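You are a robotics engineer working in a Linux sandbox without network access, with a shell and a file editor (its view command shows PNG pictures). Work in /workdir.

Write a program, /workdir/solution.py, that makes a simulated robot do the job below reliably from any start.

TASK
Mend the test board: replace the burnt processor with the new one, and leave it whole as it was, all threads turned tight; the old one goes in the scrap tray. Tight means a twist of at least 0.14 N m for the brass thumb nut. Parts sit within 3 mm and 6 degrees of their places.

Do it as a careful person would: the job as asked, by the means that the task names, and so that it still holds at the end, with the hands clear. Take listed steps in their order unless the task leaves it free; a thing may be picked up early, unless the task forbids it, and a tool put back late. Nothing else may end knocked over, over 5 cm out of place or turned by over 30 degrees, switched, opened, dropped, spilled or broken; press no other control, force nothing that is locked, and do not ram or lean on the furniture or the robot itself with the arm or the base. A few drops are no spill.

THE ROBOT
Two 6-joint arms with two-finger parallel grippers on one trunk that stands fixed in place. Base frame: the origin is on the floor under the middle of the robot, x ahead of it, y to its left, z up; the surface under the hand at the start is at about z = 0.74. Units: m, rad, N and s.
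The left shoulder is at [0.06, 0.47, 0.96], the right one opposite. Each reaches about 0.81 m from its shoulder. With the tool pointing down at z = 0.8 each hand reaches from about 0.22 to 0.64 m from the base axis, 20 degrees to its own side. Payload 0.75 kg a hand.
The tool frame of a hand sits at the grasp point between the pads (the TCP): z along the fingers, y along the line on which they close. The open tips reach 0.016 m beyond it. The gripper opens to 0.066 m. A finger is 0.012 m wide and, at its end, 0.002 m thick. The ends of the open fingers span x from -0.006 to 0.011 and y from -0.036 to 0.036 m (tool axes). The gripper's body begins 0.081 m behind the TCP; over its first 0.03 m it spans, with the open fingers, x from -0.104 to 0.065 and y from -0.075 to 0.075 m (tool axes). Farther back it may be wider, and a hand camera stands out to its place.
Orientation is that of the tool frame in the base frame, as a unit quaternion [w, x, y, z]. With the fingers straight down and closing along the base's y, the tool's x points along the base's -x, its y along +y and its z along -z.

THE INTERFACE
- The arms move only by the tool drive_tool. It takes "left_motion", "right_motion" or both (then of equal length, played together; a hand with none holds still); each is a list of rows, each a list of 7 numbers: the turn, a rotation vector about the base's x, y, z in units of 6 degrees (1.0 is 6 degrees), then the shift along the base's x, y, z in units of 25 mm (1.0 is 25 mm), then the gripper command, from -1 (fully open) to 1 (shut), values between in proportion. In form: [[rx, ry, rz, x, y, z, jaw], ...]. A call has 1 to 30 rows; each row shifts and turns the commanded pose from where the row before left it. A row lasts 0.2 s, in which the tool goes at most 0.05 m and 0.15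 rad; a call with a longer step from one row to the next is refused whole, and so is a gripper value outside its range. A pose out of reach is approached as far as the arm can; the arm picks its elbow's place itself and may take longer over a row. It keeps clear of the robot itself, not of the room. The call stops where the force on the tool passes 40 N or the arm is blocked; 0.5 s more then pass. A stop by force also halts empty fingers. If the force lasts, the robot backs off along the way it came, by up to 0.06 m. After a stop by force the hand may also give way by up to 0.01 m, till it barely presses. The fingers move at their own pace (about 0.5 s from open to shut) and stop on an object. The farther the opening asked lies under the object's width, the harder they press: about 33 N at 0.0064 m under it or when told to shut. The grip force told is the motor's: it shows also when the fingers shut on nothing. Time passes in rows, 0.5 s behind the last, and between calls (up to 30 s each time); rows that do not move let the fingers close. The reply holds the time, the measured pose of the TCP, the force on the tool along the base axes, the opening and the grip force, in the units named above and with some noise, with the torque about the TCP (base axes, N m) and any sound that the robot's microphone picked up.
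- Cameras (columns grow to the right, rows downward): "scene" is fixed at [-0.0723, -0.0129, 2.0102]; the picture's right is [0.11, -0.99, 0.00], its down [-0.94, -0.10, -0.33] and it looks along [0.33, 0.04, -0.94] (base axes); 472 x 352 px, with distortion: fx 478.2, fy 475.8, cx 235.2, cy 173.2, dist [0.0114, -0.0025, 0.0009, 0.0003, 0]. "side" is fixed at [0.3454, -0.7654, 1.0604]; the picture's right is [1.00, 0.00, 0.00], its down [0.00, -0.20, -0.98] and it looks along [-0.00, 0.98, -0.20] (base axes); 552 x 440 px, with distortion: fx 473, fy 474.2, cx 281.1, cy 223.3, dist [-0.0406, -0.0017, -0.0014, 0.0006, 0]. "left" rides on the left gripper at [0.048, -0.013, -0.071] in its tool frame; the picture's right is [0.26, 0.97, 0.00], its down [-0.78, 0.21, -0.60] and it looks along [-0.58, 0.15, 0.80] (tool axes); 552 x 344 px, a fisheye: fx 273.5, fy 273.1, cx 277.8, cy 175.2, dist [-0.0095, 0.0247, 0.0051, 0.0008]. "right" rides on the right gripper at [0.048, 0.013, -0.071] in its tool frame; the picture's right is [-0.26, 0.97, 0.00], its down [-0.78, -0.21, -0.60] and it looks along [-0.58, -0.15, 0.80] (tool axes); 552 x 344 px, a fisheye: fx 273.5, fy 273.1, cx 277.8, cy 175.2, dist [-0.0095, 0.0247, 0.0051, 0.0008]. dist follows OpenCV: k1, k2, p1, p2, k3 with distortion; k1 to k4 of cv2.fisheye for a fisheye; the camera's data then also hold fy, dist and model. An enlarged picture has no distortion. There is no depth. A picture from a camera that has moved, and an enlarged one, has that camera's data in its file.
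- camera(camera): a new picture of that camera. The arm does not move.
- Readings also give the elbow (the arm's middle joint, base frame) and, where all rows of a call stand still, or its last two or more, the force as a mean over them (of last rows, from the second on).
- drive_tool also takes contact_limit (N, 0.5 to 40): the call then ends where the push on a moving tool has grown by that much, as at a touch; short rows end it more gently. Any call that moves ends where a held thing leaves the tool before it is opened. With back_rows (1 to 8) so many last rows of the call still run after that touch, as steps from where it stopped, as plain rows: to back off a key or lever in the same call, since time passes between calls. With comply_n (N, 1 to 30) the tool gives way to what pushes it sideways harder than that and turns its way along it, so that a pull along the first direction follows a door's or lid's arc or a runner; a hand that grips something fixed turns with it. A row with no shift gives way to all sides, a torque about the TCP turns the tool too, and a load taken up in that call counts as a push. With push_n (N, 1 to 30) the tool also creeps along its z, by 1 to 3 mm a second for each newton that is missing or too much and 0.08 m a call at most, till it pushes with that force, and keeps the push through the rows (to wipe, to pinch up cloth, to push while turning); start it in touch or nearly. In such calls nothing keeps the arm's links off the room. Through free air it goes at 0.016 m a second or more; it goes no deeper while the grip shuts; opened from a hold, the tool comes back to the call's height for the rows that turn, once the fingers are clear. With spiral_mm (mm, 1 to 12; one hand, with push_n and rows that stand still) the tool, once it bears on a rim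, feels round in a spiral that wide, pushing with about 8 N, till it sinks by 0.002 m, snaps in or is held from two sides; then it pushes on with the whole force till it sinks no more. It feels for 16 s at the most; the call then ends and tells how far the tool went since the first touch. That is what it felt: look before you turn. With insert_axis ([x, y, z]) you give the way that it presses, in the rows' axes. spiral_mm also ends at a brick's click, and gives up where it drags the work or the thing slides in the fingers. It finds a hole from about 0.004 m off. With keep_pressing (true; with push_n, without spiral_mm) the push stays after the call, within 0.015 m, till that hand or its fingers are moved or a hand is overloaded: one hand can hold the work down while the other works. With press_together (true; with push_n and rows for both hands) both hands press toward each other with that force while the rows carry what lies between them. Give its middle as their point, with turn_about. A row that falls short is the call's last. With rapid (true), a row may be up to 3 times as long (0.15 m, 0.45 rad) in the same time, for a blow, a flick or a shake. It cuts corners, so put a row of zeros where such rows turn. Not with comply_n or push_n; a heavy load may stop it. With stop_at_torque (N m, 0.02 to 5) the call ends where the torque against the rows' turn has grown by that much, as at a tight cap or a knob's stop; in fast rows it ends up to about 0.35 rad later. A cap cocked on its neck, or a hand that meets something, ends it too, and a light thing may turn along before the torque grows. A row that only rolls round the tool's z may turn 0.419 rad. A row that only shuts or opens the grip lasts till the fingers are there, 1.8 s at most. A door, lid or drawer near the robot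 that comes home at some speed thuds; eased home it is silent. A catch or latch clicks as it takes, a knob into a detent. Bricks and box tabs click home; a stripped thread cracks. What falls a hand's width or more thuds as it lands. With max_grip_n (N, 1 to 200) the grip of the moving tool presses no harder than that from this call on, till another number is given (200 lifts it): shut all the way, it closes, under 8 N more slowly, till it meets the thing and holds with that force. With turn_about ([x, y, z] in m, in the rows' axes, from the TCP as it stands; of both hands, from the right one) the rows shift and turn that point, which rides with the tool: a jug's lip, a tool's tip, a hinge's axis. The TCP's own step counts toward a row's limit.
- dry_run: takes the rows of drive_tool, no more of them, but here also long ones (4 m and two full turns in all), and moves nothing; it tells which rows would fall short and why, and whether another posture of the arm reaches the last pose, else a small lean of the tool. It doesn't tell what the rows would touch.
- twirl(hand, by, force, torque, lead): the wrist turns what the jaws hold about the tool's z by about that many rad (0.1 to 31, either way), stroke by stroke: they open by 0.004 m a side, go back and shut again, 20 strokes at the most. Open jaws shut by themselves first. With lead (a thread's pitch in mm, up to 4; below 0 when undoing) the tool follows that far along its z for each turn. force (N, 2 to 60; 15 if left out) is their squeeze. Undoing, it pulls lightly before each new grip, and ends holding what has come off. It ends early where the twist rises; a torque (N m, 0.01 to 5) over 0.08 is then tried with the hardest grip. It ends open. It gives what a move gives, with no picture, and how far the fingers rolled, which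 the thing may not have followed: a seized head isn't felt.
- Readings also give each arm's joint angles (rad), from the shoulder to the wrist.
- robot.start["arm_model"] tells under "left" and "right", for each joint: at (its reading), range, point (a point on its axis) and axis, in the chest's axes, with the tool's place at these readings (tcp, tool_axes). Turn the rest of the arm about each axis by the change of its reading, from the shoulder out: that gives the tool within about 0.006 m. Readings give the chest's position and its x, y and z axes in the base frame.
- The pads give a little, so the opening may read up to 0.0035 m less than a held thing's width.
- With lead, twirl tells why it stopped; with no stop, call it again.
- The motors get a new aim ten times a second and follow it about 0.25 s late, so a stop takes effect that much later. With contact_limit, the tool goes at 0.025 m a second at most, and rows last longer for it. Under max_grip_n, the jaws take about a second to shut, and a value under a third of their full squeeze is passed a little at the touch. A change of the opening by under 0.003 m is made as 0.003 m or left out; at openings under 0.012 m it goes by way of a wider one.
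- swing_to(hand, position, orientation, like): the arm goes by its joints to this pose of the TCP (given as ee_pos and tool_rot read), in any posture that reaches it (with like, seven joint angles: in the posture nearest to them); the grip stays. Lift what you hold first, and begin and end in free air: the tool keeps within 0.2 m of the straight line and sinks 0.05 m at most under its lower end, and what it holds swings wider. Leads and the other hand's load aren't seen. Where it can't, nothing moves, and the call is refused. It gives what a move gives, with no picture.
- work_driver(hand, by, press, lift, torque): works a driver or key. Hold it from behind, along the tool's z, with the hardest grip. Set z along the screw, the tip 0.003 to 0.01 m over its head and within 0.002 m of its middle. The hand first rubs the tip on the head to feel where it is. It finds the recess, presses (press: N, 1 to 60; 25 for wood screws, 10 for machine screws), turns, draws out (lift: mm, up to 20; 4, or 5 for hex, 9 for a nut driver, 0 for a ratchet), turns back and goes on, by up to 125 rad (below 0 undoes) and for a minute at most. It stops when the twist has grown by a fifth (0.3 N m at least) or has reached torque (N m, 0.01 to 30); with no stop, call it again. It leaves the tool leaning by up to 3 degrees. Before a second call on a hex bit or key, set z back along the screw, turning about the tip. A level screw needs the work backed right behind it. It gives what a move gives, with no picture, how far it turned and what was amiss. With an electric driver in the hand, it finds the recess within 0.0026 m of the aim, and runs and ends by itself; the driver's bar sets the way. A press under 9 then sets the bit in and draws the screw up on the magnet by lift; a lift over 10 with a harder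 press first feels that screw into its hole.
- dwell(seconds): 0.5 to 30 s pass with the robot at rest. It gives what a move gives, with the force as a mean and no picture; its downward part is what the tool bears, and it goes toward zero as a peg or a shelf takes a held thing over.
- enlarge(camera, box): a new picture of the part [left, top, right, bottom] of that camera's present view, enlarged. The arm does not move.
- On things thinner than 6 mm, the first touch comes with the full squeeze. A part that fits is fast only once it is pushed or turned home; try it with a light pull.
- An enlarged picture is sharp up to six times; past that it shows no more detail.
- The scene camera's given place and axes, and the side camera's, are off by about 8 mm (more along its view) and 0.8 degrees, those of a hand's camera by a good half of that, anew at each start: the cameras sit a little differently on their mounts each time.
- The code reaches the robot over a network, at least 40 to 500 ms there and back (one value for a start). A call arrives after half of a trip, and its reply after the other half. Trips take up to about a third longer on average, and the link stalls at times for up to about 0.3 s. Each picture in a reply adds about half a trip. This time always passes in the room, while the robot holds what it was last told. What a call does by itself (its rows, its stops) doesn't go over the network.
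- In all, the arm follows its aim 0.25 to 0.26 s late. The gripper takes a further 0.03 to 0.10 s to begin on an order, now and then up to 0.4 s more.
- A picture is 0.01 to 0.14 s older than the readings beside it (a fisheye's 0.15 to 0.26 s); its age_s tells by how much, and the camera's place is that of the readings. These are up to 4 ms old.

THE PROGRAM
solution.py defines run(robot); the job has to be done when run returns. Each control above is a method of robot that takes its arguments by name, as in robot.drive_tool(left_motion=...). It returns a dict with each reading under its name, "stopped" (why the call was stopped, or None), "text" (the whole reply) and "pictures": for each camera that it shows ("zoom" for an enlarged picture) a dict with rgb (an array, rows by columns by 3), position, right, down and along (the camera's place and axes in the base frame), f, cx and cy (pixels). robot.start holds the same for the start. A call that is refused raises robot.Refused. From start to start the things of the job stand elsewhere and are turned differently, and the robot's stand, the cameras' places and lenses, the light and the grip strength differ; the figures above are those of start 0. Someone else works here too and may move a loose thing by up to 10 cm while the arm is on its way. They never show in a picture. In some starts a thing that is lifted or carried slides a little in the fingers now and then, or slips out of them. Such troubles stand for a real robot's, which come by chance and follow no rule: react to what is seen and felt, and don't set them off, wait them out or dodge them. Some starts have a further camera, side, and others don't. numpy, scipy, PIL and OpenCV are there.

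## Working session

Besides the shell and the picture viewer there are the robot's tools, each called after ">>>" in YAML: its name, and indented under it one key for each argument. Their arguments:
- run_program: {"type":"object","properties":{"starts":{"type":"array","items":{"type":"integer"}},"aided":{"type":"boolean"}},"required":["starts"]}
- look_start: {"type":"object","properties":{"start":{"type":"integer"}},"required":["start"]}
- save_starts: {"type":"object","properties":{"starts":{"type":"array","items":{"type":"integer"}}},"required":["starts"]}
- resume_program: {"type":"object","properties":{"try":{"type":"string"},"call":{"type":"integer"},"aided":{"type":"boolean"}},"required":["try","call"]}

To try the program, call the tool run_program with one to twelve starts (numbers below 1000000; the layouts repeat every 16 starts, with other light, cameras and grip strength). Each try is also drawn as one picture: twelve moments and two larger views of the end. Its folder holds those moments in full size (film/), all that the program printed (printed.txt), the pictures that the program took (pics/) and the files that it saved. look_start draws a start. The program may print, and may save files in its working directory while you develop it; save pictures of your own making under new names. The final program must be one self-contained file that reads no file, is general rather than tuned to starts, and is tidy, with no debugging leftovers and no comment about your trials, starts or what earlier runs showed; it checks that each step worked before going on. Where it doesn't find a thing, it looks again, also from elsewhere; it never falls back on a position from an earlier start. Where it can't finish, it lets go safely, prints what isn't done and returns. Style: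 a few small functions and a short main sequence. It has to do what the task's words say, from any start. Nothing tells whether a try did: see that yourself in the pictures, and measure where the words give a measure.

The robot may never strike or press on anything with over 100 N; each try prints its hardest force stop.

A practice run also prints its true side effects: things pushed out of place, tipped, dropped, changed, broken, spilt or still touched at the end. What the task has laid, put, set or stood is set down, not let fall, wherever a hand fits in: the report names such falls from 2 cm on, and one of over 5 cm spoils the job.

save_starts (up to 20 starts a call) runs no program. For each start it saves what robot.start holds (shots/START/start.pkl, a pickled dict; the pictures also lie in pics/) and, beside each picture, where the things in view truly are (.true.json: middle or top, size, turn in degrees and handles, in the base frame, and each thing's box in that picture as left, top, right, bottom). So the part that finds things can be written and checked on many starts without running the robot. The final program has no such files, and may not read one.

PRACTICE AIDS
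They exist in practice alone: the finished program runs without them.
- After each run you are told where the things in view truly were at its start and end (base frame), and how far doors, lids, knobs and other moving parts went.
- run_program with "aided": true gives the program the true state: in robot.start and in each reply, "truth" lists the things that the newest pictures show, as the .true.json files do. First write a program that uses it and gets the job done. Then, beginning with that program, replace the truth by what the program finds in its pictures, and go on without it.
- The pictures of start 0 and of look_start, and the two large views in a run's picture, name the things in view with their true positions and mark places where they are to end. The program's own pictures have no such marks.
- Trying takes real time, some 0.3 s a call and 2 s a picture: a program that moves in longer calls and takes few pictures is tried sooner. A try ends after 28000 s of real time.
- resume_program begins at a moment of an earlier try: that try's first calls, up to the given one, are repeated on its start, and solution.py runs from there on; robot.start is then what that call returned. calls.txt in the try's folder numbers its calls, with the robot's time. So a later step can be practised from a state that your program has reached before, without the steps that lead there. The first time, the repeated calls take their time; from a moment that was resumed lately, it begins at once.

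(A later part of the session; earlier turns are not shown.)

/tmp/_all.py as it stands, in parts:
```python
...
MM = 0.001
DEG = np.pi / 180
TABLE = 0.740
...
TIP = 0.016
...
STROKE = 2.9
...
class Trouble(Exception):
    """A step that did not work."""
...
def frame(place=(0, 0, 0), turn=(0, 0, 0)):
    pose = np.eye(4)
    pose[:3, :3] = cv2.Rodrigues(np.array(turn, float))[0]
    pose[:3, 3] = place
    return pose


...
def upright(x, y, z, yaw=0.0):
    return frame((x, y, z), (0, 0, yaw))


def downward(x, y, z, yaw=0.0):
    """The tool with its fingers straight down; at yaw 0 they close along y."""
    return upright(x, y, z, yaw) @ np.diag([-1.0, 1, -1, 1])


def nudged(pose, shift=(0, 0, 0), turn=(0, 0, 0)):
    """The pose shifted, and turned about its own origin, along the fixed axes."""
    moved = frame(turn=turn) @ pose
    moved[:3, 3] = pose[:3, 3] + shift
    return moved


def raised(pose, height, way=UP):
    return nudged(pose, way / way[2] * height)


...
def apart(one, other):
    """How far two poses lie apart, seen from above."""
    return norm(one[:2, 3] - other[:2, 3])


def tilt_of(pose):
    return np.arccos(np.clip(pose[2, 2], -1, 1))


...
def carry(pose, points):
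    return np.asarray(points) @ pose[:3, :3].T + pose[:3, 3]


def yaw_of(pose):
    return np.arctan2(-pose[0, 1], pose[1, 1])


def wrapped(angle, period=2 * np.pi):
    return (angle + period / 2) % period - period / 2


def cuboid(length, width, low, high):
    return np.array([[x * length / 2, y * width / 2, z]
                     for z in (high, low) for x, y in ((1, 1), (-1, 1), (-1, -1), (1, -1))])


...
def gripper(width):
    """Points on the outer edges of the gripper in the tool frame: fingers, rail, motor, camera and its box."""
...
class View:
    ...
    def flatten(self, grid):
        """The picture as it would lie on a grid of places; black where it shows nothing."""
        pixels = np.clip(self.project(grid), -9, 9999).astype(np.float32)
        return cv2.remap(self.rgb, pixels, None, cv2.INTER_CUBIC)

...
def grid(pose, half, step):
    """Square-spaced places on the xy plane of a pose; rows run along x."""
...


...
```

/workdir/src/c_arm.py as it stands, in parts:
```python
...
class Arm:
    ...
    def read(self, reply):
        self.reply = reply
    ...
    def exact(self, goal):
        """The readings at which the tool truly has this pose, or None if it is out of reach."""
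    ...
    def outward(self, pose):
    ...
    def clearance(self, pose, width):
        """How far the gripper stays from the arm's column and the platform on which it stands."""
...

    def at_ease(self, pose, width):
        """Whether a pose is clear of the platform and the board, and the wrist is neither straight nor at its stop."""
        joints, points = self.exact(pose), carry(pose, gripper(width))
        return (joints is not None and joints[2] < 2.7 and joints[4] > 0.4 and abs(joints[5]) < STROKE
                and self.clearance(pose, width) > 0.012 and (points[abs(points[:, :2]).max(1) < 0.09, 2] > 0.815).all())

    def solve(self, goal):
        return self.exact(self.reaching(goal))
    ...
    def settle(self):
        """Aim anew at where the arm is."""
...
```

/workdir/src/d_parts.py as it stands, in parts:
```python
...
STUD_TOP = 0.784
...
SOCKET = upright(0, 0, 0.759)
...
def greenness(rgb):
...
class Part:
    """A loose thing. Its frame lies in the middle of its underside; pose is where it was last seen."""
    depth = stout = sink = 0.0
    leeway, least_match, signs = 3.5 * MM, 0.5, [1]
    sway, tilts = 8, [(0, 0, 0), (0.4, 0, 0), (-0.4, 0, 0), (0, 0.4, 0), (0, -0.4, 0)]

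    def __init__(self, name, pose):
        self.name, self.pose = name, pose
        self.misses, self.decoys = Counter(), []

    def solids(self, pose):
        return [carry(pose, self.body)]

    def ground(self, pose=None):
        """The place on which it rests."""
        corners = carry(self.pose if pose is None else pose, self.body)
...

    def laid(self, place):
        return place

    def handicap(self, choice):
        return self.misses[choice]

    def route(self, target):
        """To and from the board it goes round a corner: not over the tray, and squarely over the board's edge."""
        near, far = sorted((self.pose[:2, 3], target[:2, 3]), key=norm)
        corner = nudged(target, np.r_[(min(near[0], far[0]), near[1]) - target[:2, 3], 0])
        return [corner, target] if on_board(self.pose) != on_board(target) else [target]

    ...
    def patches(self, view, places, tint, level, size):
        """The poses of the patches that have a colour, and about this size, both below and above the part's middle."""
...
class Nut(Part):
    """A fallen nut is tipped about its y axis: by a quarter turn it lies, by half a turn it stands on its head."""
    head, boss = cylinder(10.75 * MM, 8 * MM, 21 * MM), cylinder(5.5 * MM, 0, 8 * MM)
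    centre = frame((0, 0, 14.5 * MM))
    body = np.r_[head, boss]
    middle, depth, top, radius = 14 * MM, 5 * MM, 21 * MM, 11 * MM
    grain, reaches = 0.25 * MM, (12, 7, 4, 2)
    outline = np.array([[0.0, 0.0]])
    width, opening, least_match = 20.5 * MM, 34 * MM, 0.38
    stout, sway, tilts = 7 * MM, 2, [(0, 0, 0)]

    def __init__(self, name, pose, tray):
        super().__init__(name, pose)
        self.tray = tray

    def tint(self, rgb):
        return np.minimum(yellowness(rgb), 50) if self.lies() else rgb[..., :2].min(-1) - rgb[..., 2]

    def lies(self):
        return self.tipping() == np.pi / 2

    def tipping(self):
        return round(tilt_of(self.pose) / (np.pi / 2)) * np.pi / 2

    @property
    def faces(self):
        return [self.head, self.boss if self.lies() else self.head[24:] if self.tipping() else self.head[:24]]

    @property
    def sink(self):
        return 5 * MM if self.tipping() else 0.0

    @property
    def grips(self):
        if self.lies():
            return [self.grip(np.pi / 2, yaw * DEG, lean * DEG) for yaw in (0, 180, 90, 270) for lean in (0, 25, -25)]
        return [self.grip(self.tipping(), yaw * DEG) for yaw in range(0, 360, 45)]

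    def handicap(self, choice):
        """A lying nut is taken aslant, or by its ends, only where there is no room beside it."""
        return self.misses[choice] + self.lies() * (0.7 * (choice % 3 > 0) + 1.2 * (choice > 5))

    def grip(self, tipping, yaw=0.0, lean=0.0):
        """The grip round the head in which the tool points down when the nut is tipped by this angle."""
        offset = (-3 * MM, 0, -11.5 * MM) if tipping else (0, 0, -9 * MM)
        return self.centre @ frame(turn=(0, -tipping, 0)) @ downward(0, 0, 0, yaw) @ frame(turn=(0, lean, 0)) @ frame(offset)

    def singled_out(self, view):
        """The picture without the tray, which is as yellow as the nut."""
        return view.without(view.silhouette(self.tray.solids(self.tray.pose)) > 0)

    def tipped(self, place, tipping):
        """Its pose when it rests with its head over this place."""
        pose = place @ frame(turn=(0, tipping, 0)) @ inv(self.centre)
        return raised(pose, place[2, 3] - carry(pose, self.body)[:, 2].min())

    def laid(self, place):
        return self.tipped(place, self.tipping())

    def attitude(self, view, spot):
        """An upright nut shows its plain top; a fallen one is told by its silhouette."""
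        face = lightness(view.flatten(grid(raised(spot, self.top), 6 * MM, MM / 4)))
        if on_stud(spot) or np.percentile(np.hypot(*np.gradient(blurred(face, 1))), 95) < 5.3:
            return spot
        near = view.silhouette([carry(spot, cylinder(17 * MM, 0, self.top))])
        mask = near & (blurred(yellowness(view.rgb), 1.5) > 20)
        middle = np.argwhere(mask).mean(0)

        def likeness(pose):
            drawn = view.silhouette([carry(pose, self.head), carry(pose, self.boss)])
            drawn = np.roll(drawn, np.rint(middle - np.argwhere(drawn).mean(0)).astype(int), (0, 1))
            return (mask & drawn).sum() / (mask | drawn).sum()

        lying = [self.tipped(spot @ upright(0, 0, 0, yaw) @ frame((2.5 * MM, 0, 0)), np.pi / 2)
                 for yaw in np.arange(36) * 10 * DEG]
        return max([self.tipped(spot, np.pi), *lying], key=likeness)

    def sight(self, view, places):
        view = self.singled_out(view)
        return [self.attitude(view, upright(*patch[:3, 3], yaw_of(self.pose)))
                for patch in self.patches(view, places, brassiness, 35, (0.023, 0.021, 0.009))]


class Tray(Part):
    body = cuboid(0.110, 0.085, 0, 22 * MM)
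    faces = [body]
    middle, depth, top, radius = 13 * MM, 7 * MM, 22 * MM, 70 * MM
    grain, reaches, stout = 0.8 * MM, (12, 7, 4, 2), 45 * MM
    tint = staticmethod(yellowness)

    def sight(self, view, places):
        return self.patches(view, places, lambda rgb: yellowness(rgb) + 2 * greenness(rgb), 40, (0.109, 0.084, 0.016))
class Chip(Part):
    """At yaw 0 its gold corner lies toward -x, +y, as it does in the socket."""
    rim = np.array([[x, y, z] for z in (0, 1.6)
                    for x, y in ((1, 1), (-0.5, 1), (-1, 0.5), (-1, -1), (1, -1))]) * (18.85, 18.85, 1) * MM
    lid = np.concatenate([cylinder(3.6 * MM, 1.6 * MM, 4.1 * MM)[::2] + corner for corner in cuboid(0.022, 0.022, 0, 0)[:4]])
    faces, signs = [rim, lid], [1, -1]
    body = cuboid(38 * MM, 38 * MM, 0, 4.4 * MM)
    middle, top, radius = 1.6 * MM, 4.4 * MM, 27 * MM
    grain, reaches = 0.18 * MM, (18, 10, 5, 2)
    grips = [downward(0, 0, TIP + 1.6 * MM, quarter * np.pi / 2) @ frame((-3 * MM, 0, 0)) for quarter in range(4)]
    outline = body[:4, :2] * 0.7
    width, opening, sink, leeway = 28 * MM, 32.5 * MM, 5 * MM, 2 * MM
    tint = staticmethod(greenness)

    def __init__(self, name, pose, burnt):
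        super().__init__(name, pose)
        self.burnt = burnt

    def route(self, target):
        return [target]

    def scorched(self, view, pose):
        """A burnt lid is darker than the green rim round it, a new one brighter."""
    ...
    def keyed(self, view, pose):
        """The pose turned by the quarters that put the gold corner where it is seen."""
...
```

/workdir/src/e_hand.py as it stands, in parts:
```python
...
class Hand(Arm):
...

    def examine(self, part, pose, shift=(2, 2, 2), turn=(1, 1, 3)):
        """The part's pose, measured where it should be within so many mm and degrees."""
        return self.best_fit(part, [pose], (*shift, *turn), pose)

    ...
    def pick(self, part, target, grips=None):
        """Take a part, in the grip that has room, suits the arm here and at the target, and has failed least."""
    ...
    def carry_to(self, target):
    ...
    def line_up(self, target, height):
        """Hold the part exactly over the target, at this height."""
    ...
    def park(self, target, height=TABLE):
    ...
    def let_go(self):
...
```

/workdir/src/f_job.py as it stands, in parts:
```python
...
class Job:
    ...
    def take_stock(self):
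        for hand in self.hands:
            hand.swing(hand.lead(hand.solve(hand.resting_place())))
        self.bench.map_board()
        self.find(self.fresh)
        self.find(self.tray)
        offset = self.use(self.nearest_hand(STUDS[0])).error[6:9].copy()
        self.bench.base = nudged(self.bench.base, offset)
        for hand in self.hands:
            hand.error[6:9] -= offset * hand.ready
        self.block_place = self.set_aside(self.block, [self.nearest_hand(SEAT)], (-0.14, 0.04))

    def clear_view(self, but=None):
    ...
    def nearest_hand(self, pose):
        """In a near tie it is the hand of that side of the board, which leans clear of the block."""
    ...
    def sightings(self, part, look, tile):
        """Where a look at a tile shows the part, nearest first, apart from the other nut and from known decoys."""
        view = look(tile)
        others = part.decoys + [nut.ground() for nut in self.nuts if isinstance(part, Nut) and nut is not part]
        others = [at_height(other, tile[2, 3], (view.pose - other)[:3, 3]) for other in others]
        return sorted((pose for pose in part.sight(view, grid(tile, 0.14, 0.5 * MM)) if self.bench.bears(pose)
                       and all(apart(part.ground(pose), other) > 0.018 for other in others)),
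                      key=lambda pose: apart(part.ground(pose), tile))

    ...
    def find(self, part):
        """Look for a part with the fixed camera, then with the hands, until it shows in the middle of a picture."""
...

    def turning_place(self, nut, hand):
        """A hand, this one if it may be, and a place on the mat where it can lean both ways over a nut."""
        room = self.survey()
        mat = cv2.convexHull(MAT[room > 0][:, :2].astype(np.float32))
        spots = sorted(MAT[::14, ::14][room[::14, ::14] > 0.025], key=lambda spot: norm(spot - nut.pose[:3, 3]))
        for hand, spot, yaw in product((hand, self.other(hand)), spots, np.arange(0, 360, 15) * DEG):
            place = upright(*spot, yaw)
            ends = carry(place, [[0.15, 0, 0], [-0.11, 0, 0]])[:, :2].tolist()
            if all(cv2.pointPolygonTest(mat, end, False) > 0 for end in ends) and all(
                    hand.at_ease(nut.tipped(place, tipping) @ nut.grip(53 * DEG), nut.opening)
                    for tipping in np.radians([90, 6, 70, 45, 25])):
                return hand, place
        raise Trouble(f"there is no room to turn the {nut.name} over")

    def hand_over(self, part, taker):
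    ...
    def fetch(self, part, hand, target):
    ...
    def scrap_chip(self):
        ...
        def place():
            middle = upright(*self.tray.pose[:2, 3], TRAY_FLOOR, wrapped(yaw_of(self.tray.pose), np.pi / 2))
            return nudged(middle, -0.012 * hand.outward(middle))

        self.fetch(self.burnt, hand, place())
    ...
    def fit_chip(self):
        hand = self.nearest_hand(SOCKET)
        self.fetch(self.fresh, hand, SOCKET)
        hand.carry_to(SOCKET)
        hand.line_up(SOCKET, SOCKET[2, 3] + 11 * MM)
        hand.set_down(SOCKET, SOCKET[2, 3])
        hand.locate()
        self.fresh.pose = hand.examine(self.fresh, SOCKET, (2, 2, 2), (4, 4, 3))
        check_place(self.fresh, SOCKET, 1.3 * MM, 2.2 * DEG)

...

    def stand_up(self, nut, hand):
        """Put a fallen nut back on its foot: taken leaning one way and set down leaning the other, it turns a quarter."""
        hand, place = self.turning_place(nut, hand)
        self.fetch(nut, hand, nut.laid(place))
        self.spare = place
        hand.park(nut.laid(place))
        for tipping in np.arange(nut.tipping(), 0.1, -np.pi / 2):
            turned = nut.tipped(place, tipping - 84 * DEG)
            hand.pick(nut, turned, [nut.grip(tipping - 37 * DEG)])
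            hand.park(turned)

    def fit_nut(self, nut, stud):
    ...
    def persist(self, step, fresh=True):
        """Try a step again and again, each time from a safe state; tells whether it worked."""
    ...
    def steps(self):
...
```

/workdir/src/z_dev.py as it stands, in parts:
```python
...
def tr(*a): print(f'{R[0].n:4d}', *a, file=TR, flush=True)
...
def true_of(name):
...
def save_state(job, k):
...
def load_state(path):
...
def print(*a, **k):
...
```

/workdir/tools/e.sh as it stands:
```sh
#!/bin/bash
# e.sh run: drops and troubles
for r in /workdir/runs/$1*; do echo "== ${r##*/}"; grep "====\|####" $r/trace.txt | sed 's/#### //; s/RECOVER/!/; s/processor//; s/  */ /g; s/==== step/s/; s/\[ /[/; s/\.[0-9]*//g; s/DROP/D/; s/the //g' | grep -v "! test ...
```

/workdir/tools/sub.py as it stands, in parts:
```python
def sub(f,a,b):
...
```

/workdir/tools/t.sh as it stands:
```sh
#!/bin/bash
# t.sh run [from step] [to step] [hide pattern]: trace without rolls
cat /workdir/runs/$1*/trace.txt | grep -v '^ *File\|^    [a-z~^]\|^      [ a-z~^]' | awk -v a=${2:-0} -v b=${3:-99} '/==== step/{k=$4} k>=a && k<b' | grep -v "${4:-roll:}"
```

>>> run_program:
  starts: [409]
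  aided: true

```text
start 409: the program ran to its end; ended at 1257 s after 1158 calls; force stops 0; side effects: none; picture: runs/068_start409/film.png
truly, at the start (base frame, m): new processor middle [0.297, -0.04, 0.755], turned -92.0 degrees; finned aluminium block middle [0.412, 0.112, 0.78], turned -90.0 degrees; black clamp bar middle [0.412, 0.112, 0.773], turned -90.0 degrees; brass thumb nut middle [0.412, 0.172, 0.788], turned -90.0 degrees; brass thumb nut middle [0.412, 0.052, 0.788], turned -90.0 degrees; rig scrap top [0.424, -0.088, 0.744], turned -56.0 degrees; pink chip rest middle [0.262, 0.317, 0.746], turned -90.0 degrees; pink chip rest middle [0.297, -0.04, 0.746], turned -92.0 degrees; scrap tray middle [0.424, -0.088, 0.751], turned -56.0 degrees; black blower middle [0.267, -0.265, 0.745], turned -98.0 degrees; disk caddy middle [0.387, -0.263, 0.745], turned -87.0 degrees; test board leaflet middle [0.679, 0.022, 0.873], turned -96.0 degrees; swab tube middle [0.315, 0.507, 0.781], turned -90.0 degrees
truly, at the end (base frame, m): new processor middle [0.412, 0.112, 0.761], turned -90.0 degrees; finned aluminium block middle [0.412, 0.112, 0.78], turned -90.0 degrees; black clamp bar middle [0.413, 0.112, 0.774], turned -90.0 degrees; brass thumb nut middle [0.412, 0.172, 0.789], turned 67.0 degrees; brass thumb nut middle [0.412, 0.052, 0.788], turned -84.0 degrees; burnt processor middle [0.418, -0.079, 0.746], turned -56.0 degrees; rig scrap top [0.424, -0.088, 0.744], turned -56.0 degrees; swab tube middle [0.315, 0.507, 0.781], turned -90.0 degrees; yellow dusting brush middle [0.315, 0.62, 0.785], turned -90.0 degrees; green swab lid middle [0.315, 0.563, 0.748], turned -90.0 degrees; blue main board middle [0.327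, -0.41, 0.748], turned -88.0 degrees; orange spray cap middle [0.315, 0.675, 0.752], turned -90.0 degrees; blue spray bottle middle [0.315, 0.735, 0.793], turned -90.0 degrees; pink chip rest middle [0.262, 0.317, 0.746], turned -90.0 degrees; pink cooler rest middle [0.497, -0.36, 0.748], turned -90.0 degrees; black blower middle [0.267, -0.265, 0.745], turned -98.0 degrees
DONE
```

```bash
cd /workdir && tools/e.sh 068; tools/t.sh 068_start409 4 5 | cut -c1-200; grep -H -B2 -A14 "left the tool\|processor slipped" runs/0[56]*/trace.txt | grep "processor" | grep "find:\|slipped" | cut -c6-190 | head -40
```

```text
== 068_start409

s6 579 ! clamp bar does not sit in its place
 378 ==== step 4
 382 find: scrap tray [  13.  -200.9    0. ] y-56.0 t0.0 T:(12,-200,0 y34 t0)
 383 find: burnt processor [ 0.   0.3 19. ] y-0.0 t0.0 T:(0,0,19 y0 t0)
 384 find: burnt processor [ 0.   0.3 19. ] y-0.0 t0.0 T:(0,0,19 y0 t0)
 385 set_aside: burnt processor [-142.  -72.    0.] y-0.0 t0.0
 391 fit: burnt processor [ 0.1 -0.2 19. ] y0.2 t1.1 d[-0.1  0.2  0. ] m0.94 of 1 T:(0,0,19 y0 t0)
 397 fit: burnt processor [-0.  -0.1 19.1] y0.2 t0.4 d[-0.1  0.1  0. ] m0.85 of 1 T:(0,0,19 y0 t0)
 406 sink: 0.0,-0.3,9.2 -0.4,-0.0,7.3 -0.5,0.3,5.4 -0.4,0.2,5.5 -0.1,0.1,5.3 -0.1,-0.1,5.3 F12.4
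 406 lower: l [-0.1 -3.2 37. ] y-90.0 t179.6 F[-8.   8.4 12.4] w32.4 g0.7 off [-0.1 -0.1  0.3]
 408 close_on: l [-0.1 -3.4 37. ] y-90.1 t179.5 F[-7.8  7.3  8.4] w28.0 g32.8
 410 fit: burnt processor [ 0.8 -0.8 41.5] y0.4 t0.5 d[ 0.2 -0.6 -0.6] m0.88 of 15 T:(1,-1,43 y0 t0)
 410 check_hold: [ 2.6  0.2 18.6] tilt [0.7 0.1]
 415 fit: burnt processor [   3.2 -191.3   38.9] y34.1 t17.2 d[ 0.3 -0.3 -0.3] m0.75 of 15 T:(2,-189,33 y34 t17)
 415 check_hold: [ 2.3  0.3 19. ] tilt [-0.1  0.4]
 416 fit: scrap tray [  13.8 -203.    -0.7] y-55.6 t0.7 d[ 0.7 -2.1 -0.7] m0.92 of 1 T:(12,-200,0 y34 t0)
 418 fit: burnt processor [   2.2 -189.6   40.1] y34.2 t17.0 d[-0.  0.  0.] m0.74 of 15 T:(1,-188,34 y34 t17)
 418 check_hold: [ 2.3  0.3 18.9] tilt [-0.2  0.6]
 422 locate: FAILED
 423 fit: burnt processor [   6.5 -192.8   39.1] y34.5 t17.8 d[ 0. -0.  0.] m0.74 of 15 T:(5,-191,33 y34 t18)
 423 check_hold: [ 2.3  0.3 18.9] tilt [-0.2  0.6]
 425 fit: burnt processor [   5.5 -191.3   13.8] y34.3 t17.5 d[-0.1  0.   0.1] m0.74 of 15 T:(5,-189,8 y34 t18)
 425 check_hold: [ 2.3  0.2 18.9] tilt [-0.6  0.6]
 429 sink: -1.9,1.9,6.4 -0.9,0.4,6.1 -0.4,-0.0,6.3 0.1,-1.0,6.2 F6.9
 429 lower: l [   5.  -191.1   28.8] y-56.0 t161.2 F[ 3.8 -6.   6.9] w28.0 g33.0 off [ 0.1 -1.   0.2]
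 436 find: scrap tray [  13.1 -200.9    0. ] y-56.1 t0.0 T:(12,-200,0 y34 t0)
 437 find: burnt processor [   6.4 -192.     4. ] y33.7 t0.0 T:(6,-191,4 y34 t0)
050_start7/trace.txt- 499 find: new processor [-111.6  -74.8    0. ] y4.4 t0.0 T:(-112,-72,0 y4 t7)
066_start242/trace.txt- 416 find: burnt processor [  14.9 -106.3    0. ] y-1.8 t0.0 T:(13,-106,0 y0 t10)
066_start242/trace.txt- 417 find: burnt processor [  14.7 -106.3    0. ] y-0.9 t0.0 T:(13,-106,0 y0 t10)
066_start268/trace.txt- 431 find: burnt processor [-0.2 -0.3 19.1] y-0.0 t0.0 T:(0,0,19 y0 t0)
066_start268/trace.txt- 432 find: burnt processor [-0.2 -0.3 19.1] y-0.0 t0.0 T:(0,0,19 y0 t0)
066_start268/trace.txt- 594 find: new processor [-123.4 -153.3    0. ] y-4.8 t0.0 T:(-123,-153,0 y-5 t0)
```

```bash
cd /workdir && for s in 242 268; do tools/t.sh 066_start$s 4 5 | cut -c1-170 | sed -n 7,24p; echo; done; grep -c . runs/06[0-6]*/trace.txt | wc -l; for f in runs/05[5-9]*/trace.txt runs/06[0-6]*/trace.txt; do grep -q DROP $f || grep -H "RECOVER.*\(left the tool\|slipped\)" $f | cut -c6-100; done
```

```text
 388 fit: burnt processor [-0.1  0.  19.4] y0.5 t0.3 d[ 0.1 -0.2 -0.5] m0.95 of 1 T:(0,0,19 y0 t0)
 400 sink: -1.3,0.6,11.4 -2.4,1.4,7.6 0.1,-0.7,6.6 0.1,-0.6,4.9 0.1,-0.6,4.9 0.4,-0.7,4.8 F13.7
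 400 lower: l [ 3.3 -0.6 36.9] y0.5 t178.9 F[ 1.6 -1.5 13.7] w32.2 g0.8 off [ 0.4 -0.7 -0.2]
 402 close_on: l [ 3.8  0.6 37.1] y0.5 t179.0 F[0.8 0.4 4. ] w27.8 g33.0
 404 fit: burnt processor [-0.1  0.  45. ] y0.1 t0.8 d[ 0.3  0.1 -0.2] m1.00 of 1 T:(0,0,45 y0 t0)
 404 check_hold: [ 3.8  0.2 17.8] tilt [-1.5 -0.8]
 405    !! [drive_tool] stopped in row 12 (left hand): the held thing left the tool; the commanded pose is now the
 406    xx drive: stopped in row 12 (left hand): the held thing left the tool; the commanded pose is now the measured one
 406 #### RECOVER stopped in row 12 (left hand): the held thing left the tool; the commanded pose is now the measured 
 413 find: scrap tray [  25.7 -200.7    0. ] y-90.0 t0.0 T:(25,-200,0 y0 t0)
 416 find: burnt processor [  14.9 -106.3    0. ] y-1.8 t0.0 T:(13,-106,0 y0 t10)
 417 find: burnt processor [  14.7 -106.3    0. ] y-0.9 t0.0 T:(13,-106,0 y0 t10)
 418 set_aside: burnt processor [-145.   -94.5    0. ] y-0.0 t0.0
 424 fit: burnt processor [  13.2 -106.2    3.7] y0.3 t9.1 d[ 0.1 -1.   3.7] m1.00 of 1 T:(13,-106,0 y0 t10)
 434 fit: burnt processor [  13.5 -105.9    3.7] y0.1 t9.8 d[0.2 0.2 0. ] m0.99 of 1 T:(13,-106,0 y0 t10)
 448 sink: -0.8,0.4,14.6 -1.0,0.5,12.7 -0.4,-1.2,8.2 -0.6,-0.8,5.9 0.0,0.4,5.1 0.1,0.2,5.2 0.1,0.4,5.1 0.0,0.4,5.2 F6.5
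 448 lower: l [  16.7 -108.6   21.2] y0.2 t170.5 F[-7.3  5.9  6.5] w32.0 g0.0 off [0.  0.4 0.2]
 450 close_on: l [  16.6 -108.3   21.2] y0.3 t170.4 F[ 10.1 -10.3   7. ] w27.8 g33.1

 402 fit: burnt processor [ 0.3 -0.3 19.1] y0.2 t0.3 d[-0.1  0.1  0.2] m0.91 of 1 T:(0,0,19 y0 t0)
 413 trim: 11 calls, miss [ 0.5  0.2 -1.3]
 419 sink: 0.1,0.4,9.9 -0.2,0.5,7.7 -0.1,0.6,5.7 0.1,0.6,4.5 0.8,-0.4,4.5 1.0,-0.4,4.5 F14.0
 419 lower: l [ 1.3 -3.7 36.2] y-89.9 t179.5 F[ 3.5 -3.5 14. ] w32.1 g0.9 off [ 1.  -0.4 -0.5]
 421 close_on: l [ 0.7 -3.7 36.1] y-89.9 t179.5 F[-3.9  2.6  8. ] w27.8 g33.3
 422    !! [drive_tool] stopped in row 5 (left hand): the held thing left the tool; the commanded pose is now the 
 423    xx drive: stopped in row 5 (left hand): the held thing left the tool; the commanded pose is now the measured one
 423 #### RECOVER stopped in row 5 (left hand): the held thing left the tool; the commanded pose is now the measured o
 430 find: scrap tray [  25.5 -200.     0. ] y-90.0 t0.0 T:(25,-200,0 y0 t0)
 431 find: burnt processor [-0.2 -0.3 19.1] y-0.0 t0.0 T:(0,0,19 y0 t0)
 432 find: burnt processor [-0.2 -0.3 19.1] y-0.0 t0.0 T:(0,0,19 y0 t0)
 433 set_aside: burnt processor [-145.   -82.5    0. ] y-0.0 t0.0
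 439 fit: burnt processor [ 0.5 -0.6 18.7] y-0.3 t0.7 d[-0.3 -0.2 -0.4] m0.98 of 1 T:(0,0,19 y0 t0)
 445 fit: burnt processor [ 0.5 -0.5 19.1] y-0.3 t0.4 d[-0.   0.1  0.4] m0.95 of 1 T:(0,0,19 y0 t0)
 456 sink: -0.6,0.7,10.3 -0.7,0.9,7.3 -0.4,0.6,5.8 -0.8,0.8,4.7 1.3,-0.8,4.6 1.8,-1.2,4.4 1.7,-1.2,4.1 F11.1
 456 lower: l [ 2.1 -4.7 35.9] y-90.1 t179.9 F[ 1.9 -2.2 11.1] w32.1 g0.7 off [ 1.7 -1.2 -0.9]
 458 close_on: l [ 0.7 -4.9 36.2] y-90.2 t179.8 F[ 2.2 -4.4  8.9] w27.8 g33.1
 460 fit: burnt processor [ 1.8 -1.8 43.3] y-0.1 t0.3 d[ 0.  -0.4 -1. ] m0.97 of 1 T:(1,-1,44 y0 t0)

20
064_start231/trace.txt: 450 #### RECOVER stopped in row 3 (left hand): the held thing left the 
064_start332/trace.txt: 859 #### RECOVER stopped in row 5 (left hand): the held thing left the 
066_start242/trace.txt: 406 #### RECOVER stopped in row 12 (left hand): the held thing left the
066_start268/trace.txt: 423 #### RECOVER stopped in row 5 (left hand): the held thing left the 
066_start268/trace.txt: 585 #### RECOVER stopped in row 5 (left hand): the held thing left the 
```

```bash
cd /workdir && cat > /tmp/e.py <<'EOF'
exec(open('/workdir/tools/sub.py').read())
sub('d_parts.py', '''    """A loose thing. Its frame lies in the middle of its underside; pose is where it was last seen."""
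    depth = stout = sink = 0.0
''', '''    """A loose thing. Its frame lies in the middle of its underside; pose is where it was last seen.

    A fallen one is tipped about its y axis: by a quarter turn it lies on its side, by half a turn on its head.
    """
    centre = np.eye(4)
    depth = stout = sink = 0.0
''')
sub('d_parts.py', '''    def laid(self, place):
        return place

''', '''    def tipping(self):
        return 0.0

    def tipped(self, place, tipping):
        """Its pose when it rests with its centre over this place."""
        pose = place @ frame(turn=(0, tipping, 0)) @ inv(self.centre)
        return raised(pose, place[2, 3] - carry(pose, self.body)[:, 2].min())

    def laid(self, place):
        return self.tipped(place, self.tipping())

''')
sub('d_parts.py', '''    """A fallen nut is tipped about its y axis: by a quarter turn it lies, by half a turn it stands on its head."""
''', '')
sub('d_parts.py', '''    stout, sway, tilts = 7 * MM, 2, [(0, 0, 0)]
''', '''    stout, sway, tilts = 7 * MM, 2, [(0, 0, 0)]
    leans, topple = np.radians([37, 47]), np.pi / 2
''')
sub('d_parts.py', '''    def tipped(self, place, tipping):
        """Its pose when it rests with its head over this place."""
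        pose = place @ frame(turn=(0, tipping, 0)) @ inv(self.centre)
        return raised(pose, place[2, 3] - carry(pose, self.body)[:, 2].min())

    def laid(self, place):
        return self.tipped(place, self.tipping())

    def attitude''', '''    def attitude''')
sub('d_parts.py', '''    faces, signs = [rim, lid], [1, -1]
    body = cuboid(38 * MM, 38 * MM, 0, 4.4 * MM)
''', '''    back = cuboid(37.7 * MM, 37.7 * MM, 0, 1.6 * MM)
    body = cuboid(38 * MM, 38 * MM, 0, 4.4 * MM)
''')
sub('d_parts.py', '''    grain, reaches = 0.18 * MM, (18, 10, 5, 2)
    grips = [downward(0, 0, TIP + 1.6 * MM, quarter * np.pi / 2) @ frame((-3 * MM, 0, 0)) for quarter in range(4)]
    outline = body[:4, :2] * 0.7
    width, opening, sink, leeway = 28 * MM, 32.5 * MM, 5 * MM, 2 * MM
''', '''    grain, reaches, signs = 0.18 * MM, (18, 10, 5, 2), [1, -1]
    outline = body[:4, :2] * 0.7
    sink, leeway = 5 * MM, 2 * MM
    leans, topple = np.radians([42, 62]), np.pi
''')
sub('d_parts.py', '''    def route(self, target):
        return [target]

''', '''    def tipping(self):
        return np.pi * (tilt_of(self.pose) > 60 * DEG)

    @property
    def faces(self):
        return [self.back] if self.tipping() else [self.rim, self.lid]

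    @property
    def width(self):
        """It is held by its lid, or by its rim when it lies upside down."""
        return (36.6 if self.tipping() else 28) * MM

    @property
    def opening(self):
        return (44 if self.tipping() else 32.5) * MM

    @property
    def grips(self):
        return [self.grip(self.tipping(), quarter * np.pi / 2) for quarter in range(4)]

    def grip(self, tipping, yaw=0.0):
        """The grip in which the tool points down when the processor is tipped by this angle."""
        tips = frame((-7 * MM * np.sin(tipping), 0, self.middle), (0, -tipping, 0))
        return tips @ downward(0, 0, TIP, yaw) @ frame((-3 * MM, 0, 0))

    def route(self, target):
        """It is carried round the studs rather than high over them."""
        (x0, y0), (x1, y1) = self.pose[:2, 3], target[:2, 3]
        crossings = [(x0 + (x1 - x0) * (y - y0) / (y1 - y0), y) for y in (-0.06, 0.06) if (y - y0) * (y - y1) < 0]
        bends = [nudged(target, (np.copysign(0.045, x - 0.02) - x1, y - y1, 0)) for x, y in crossings if abs(x) < 0.045]
        return sorted(bends, key=lambda bend: apart(bend, self.pose)) + [target]

''')
sub('d_parts.py', '''    def sight(self, view, places):
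        for level in (14, 8):
            found = [self.keyed(view, pose) for pose in self.patches(view, places, greenness, level, (0.038, 0.035, 0.011))
                     if self.scorched(view, pose) == self.burnt]
            if found:
                break
        return found
''', '''    def sight(self, view, places):
        """Upside down, both processors are green all over."""
        found = []
        for level in (14, 8):
            for pose in self.patches(view, places, greenness, level, (0.038, 0.035, 0.011)):
                if np.median(greenness(view.flatten(grid(raised(pose, self.top), 9 * MM, MM)))) > 14:
                    yaw = yaw_of(self.pose) + wrapped(yaw_of(pose) - yaw_of(self.pose), np.pi / 2)
                    found.append(self.tipped(upright(*pose[:3, 3], yaw), np.pi))
                elif self.scorched(view, pose) == self.burnt:
                    found.append(self.keyed(view, pose))
            if found:
                break
        return found
''')
sub('c_arm.py', '''    def at_ease(self, pose, width):
        """Whether a pose is clear of the platform and the board, and the wrist is neither straight nor at its stop."""
        joints, points = self.exact(pose), carry(pose, gripper(width))
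        return (joints is not None and joints[2] < 2.7 and joints[4] > 0.4 and abs(joints[5]) < STROKE
                and self.clearance(pose, width) > 0.012 and (points[abs(points[:, :2]).max(1) < 0.09, 2] > 0.815).all())

''', '')
sub('e_hand.py', '''    def examine(self, part''', '''    def at_ease(self, part, pose):
        """Whether the gripper is clear of all but a part, and the wrist is neither straight nor at its stop."""
        points = carry(pose, gripper(part.opening))
        headroom = [points[abs(points[:, :2]).max(1) < 0.09, 2] - 0.805] + [
            points[norm((points - other.pose[:3, 3])[:, :2], axis=1) < other.radius + 0.015, 2] - TABLE - other.top
            for other in self.bench.parts if other is not part]
        joints = self.exact(pose) if (np.concatenate(headroom) > 0.008).all() else None
        return (joints is not None and joints[2] < 2.7 and joints[4] > 0.4 and abs(joints[5]) < STROKE
                and self.clearance(pose, part.opening) > 0.012)

    def examine(self, part''')
sub('f_job.py', '''        """Where a look at a tile shows the part, nearest first, apart from the other nut and from known decoys."""
        view = look(tile)
        others = part.decoys + [nut.ground() for nut in self.nuts if isinstance(part, Nut) and nut is not part]
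''', '''        """Where a look at a tile shows the part, nearest first, apart from its twin and from known decoys."""
        view = look(tile)
        others = part.decoys + [twin.ground() for twin in self.bench.parts if type(twin) is type(part) and twin is not part]
''')
sub('f_job.py', '''    def turning_place(self, nut, hand):
        """A hand, this one if it may be, and a place on the mat where it can lean both ways over a nut."""
''', '''    def turning_place(self, part, hand):
        """A hand, this one if it may be, and a place on the mat where it can lean both ways over a part."""
''')
sub('f_job.py', '''norm(spot - nut.pose[:3, 3]))
''', '''norm(spot - part.pose[:3, 3]))
        grip, tippings = part.grip(np.pi - part.leans[0]), np.pi - part.leans.sum() * np.array([0, 1, 0.25, 0.5, 0.75])
''')
sub('f_job.py', '''                    hand.at_ease(nut.tipped(place, tipping) @ nut.grip(53 * DEG), nut.opening)
                    for tipping in np.radians([90, 6, 70, 45, 25])):
                return hand, place
        raise Trouble(f"there is no room to turn the {nut.name} over")
''', '''                    hand.at_ease(part, part.tipped(place, tipping) @ grip) for tipping in tippings):
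                return hand, place
        raise Trouble(f"there is no room to turn the {part.name} over")
''')
sub('f_job.py', '''            return nudged(middle, -0.012 * hand.outward(middle))
''', '''            return self.burnt.laid(nudged(middle, -0.012 * hand.outward(middle)))
''')
sub('f_job.py', '''        self.fetch(self.fresh, hand, SOCKET)
''', '''        self.find(self.fresh)
        if self.fresh.tipping():
            self.stand_up(self.fresh, hand)
        self.fetch(self.fresh, hand, SOCKET)
        if self.fresh.tipping():
            raise Trouble("the new processor lies upside down")
''')
sub('f_job.py', '''    def stand_up(self, nut, hand):
        """Put a fallen nut back on its foot: taken leaning one way and set down leaning the other, it turns a quarter."""
        hand, place = self.turning_place(nut, hand)
        self.fetch(nut, hand, nut.laid(place))
        self.spare = place
        hand.park(nut.laid(place))
        for tipping in np.arange(nut.tipping(), 0.1, -np.pi / 2):
            turned = nut.tipped(place, tipping - 84 * DEG)
            hand.pick(nut, turned, [nut.grip(tipping - 37 * DEG)])
            hand.park(turned)
''', '''    def stand_up(self, part, hand):
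        """Right a fallen part: taken leaning one way and set down leaning the other, it settles on its next side."""
        hand, place = self.turning_place(part, hand)
        self.fetch(part, hand, part.laid(place))
        self.spare = place
        hand.park(part.laid(place))
        for tipping in np.arange(part.tipping(), 0.1, -part.topple):
            turned = part.tipped(place, tipping - part.leans.sum())
            hand.pick(part, turned, [part.grip(tipping - part.leans[0])])
            hand.park(turned)
''')
EOF
python3 /tmp/e.py && cat tools/scenetest.py | head -50
cat > exp/flip.py <<'EOF'
RESUME = None
import random
def overturn(job, chip):
    for k in range(6):
        hand = job.nearest_hand(SOCKET)
        job.fetch(chip, hand, SOCKET)
        if chip.tipping(): return
        a = RND.uniform(0, 2 * np.pi); over = upright(0.007 * np.cos(a), -0.06 + 0.007 * np.sin(a), STUD_TOP, yaw_of(chip.pose))
        hand.carry_to(over); hand.line_up(over, STUD_TOP + 16 * MM); hand.let_go(); hand.settle(); job.clear_view(); job.robot.camera(camera='scene')
        tr('#### DROP', chip.name, true_of(chip.name))
        if job.robot.truth[chip.name][0]['tilt'] > 45: return
def experiment(robot):
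    global RND
    RND = random.Random(int(robot.start['left_ee_pos'][0] * 1e4) + int(robot.start['right_force'][0] * 10))
    job, first = (load_state(RESUME[0]), RESUME[1]) if RESUME else (Job(robot), 0)
    for k, (_, step) in list(enumerate(job.steps()))[first:6]:
        if k: save_state(job, k)
        tr(f'==== step {k}')
        if k in (4, 5): job.persist(lambda: overturn(job, (job.burnt, job.fresh)[k - 4])); save_state(job, k + 20); tr(f'==== step {k + 20}')
        if not job.persist(step): return print('FAILED at', k)
    print('DONE')
EOF
tools/build.sh exp/flip.py 068_start409 4
```

```text
"""scenetest.py kind [pattern]: sight on all scene zooms"""
import sys,fnmatch
exec(open('/workdir/tools/devlib.py').read())
if os.path.exists('/tmp/patch.py'): exec(open('/tmp/patch.py').read())
from multiprocessing import Pool
cv2.setNumThreads(1)
S=pickle.load(open('/workdir/scenes.pkl','rb')); kind=sys.argv[1]
if len(sys.argv)>2: S=[e for e in S if fnmatch.fnmatch(e['run'],sys.argv[2])]
NAMES=dict(nut='brass thumb nut',tray='scrap tray',new='new processor',burnt='burnt processor',block='finned aluminium block')
def make(tray=None): return dict(nut=lambda:Nut('n',np.eye(4),tray),tray=lambda:Tray('t',np.eye(4)),new=lambda:Chip('c',np.eye(4),False),burnt=lambda:Chip('c',np.eye(4),True),block=lambda:Block('b',np.eye(4)))[kind]()
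def sview(e):
    v=View(pic(e['path']),e['gain']); v.pose=e['shift']@v.pose; return v
def cast(v,p,z): c=v.pose[:3,3]; return c+(p-c)*(z-c[2])/(p[2]-c[2])
def one(e):
    v=sview(e); h,w=v.rgb.shape[:2]; res=[]
    mid=v.pose[:3,3]+v.pose[:3,:3]@np.r_[(np.array([w,h])/2-v.centre)/v.focus,1]
    if norm(cast(v,mid,TABLE)-v.pose[:3,3])/v.focus[0]>1.15*MM: return []
    T=[t for t in e['T'] if t['name']==NAMES[kind] and t['foot']<0.80]
    tt=[t for t in e['T'] if t['name']=='scrap tray'] or [t for x in S if x['run']==e['run'] for t in x['T'] if t['name']=='scrap tray']; part=make(Tray('t',upright(*tt[0]['c'][:2]+(0.0007,0.0007),TABLE,tt[0]['yaw']*DEG+np.pi/2))); hs=sorted({TABLE}|{max(TABLE,round(t['foot'],3)) for t in T})
    if kind=='tray': hs=[TABLE]
    for z in hs:
        c=cast(v,mid,z); part.pose=upright(*c); seen=part.sight(v,grid(upright(*c),0.14,0.5*MM)); used=set()
        for t in [t for t in e['T'] if t['name']==NAMES[kind]]:
            k=part.top if kind=='block' else part.middle
            p=np.r_[t['c'][:2],t['foot']+k] if t['tilt']<45 or kind!='nut' else t['c']
            want=cast(v,p,z+(p[2]-t['foot'])); px=v.project(p); m=(part.radius+0.006)*v.focus[0]/norm(p-v.pose[:3,3])
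            ds=[norm(carry(s,[0,0,10.5*MM if kind=='nut' and tilt_of(s)>.5 else k])[:2]-want[:2]) for s in seen]
            used|={i for i,d in enumerate(ds) if d<0.02+0.02*(kind=='tray')}
            if t in [] or not(m<px[0]<w-m and m<px[1]<h-m) or abs(want-c)[:2].max()>0.135-part.radius or t['foot']>.8: continue
            own=abs(t['foot']-z)<0.002
            if not own and z!=TABLE: continue
            i=int(np.argmin(ds)) if ds else None
            if i is None or ds[i]>0.02: res.append(('miss' if own else 'miss-other-plane',e['run'],e['n'],np.round(t['c']/MM),t['tilt'])); continue
            bad=None
            if kind=='nut' and own and abs(tilt_of(seen[i])/DEG-t['tilt'])>40: bad='attitude'
            if kind in('new','burnt') and abs(wrapped(yaw_of(seen[i])-t['yaw']*DEG))>15*DEG and t['tilt']<45: bad='yaw'
            res.append((bad or ('ok' if own else 'ok-other-plane'),e['run'],e['n'],np.round(t['c']/MM),t['tilt'],ds[i]/MM))
        if z==TABLE: res+=[('false',e['run'],e['n'],np.round(s[:3,3]/MM)) for i,s in enumerate(seen) if i not in used]
    return res
if __name__=='__main__':
    R=sum(Pool(2).map(one,S,8),[]); pickle.dump(R,open(f'/tmp/scene_{kind}.pkl','wb'))
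    print(Counter(r[0] for r in R)); d=[r[5] for r in R if r[0]=='ok']; print('err 50/90/99/max',np.percentile(d,[50,90,99,100]))
    for k in ('miss','attitude','yaw','false','miss-other-plane'):
        C=Counter(r[1].replace('_start',':') for r in R if r[0]==k)
        if C: print(k,dict(C))
 378 ==== step 4
```

>>> resume_program:
  try: "068_start409"
  call: 378
  aided: true

```text
start 409: the program ran to its end; ended at 890 s after 433 calls; force stops 0; side effects: none; picture: runs/069_start409/film.png
truly, at the start (base frame, m): new processor middle [0.297, -0.04, 0.755], turned -92.0 degrees; finned aluminium block middle [0.412, 0.112, 0.78], turned -90.0 degrees; black clamp bar middle [0.412, 0.112, 0.773], turned -90.0 degrees; brass thumb nut middle [0.412, 0.172, 0.788], turned -90.0 degrees; brass thumb nut middle [0.412, 0.052, 0.788], turned -90.0 degrees; rig scrap top [0.424, -0.088, 0.744], turned -56.0 degrees; pink chip rest middle [0.262, 0.317, 0.746], turned -90.0 degrees; pink chip rest middle [0.297, -0.04, 0.746], turned -92.0 degrees; scrap tray middle [0.424, -0.088, 0.751], turned -56.0 degrees; black blower middle [0.267, -0.265, 0.745], turned -98.0 degrees; disk caddy middle [0.387, -0.263, 0.745], turned -87.0 degrees; test board leaflet middle [0.679, 0.022, 0.873], turned -96.0 degrees; swab tube middle [0.315, 0.507, 0.781], turned -90.0 degrees
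truly, at the end (base frame, m): new processor middle [0.412, 0.112, 0.761], turned -90.0 degrees; finned aluminium block middle [0.259, 0.153, 0.757], turned -90.0 degrees; black clamp bar middle [0.259, 0.152, 0.75], turned -91.0 degrees; brass thumb nut middle [0.373, 0.246, 0.75], turned 74.0 degrees; brass thumb nut middle [0.361, -0.022, 0.75], turned 71.0 degrees; burnt processor middle [0.419, -0.081, 0.746], turned -146.0 degrees; rig scrap top [0.424, -0.088, 0.744], turned -56.0 degrees; pink chip rest middle [0.297, -0.04, 0.746], turned -92.0 degrees; scrap tray middle [0.424, -0.088, 0.751], turned -56.0 degrees; pink chip rest middle [0.262, 0.317, 0.746], turned -90.0 degrees; test board leaflet middle [0.679, 0.022, 0.873], turned -96.0 degrees; blue main board middle [0.327, -0.41, 0.748], turned -88.0 degrees; pink cooler rest middle [0.497, -0.36, 0.748], turned -90.0 degrees; disk caddy middle [0.387, -0.263, 0.745], turned -87.0 degrees; black blower middle [0.267, -0.265, 0.745], turned -98.0 degrees; copper heat pipe middle [0.497, -0.358, 0.753], turned -90.0 degrees
DONE
```

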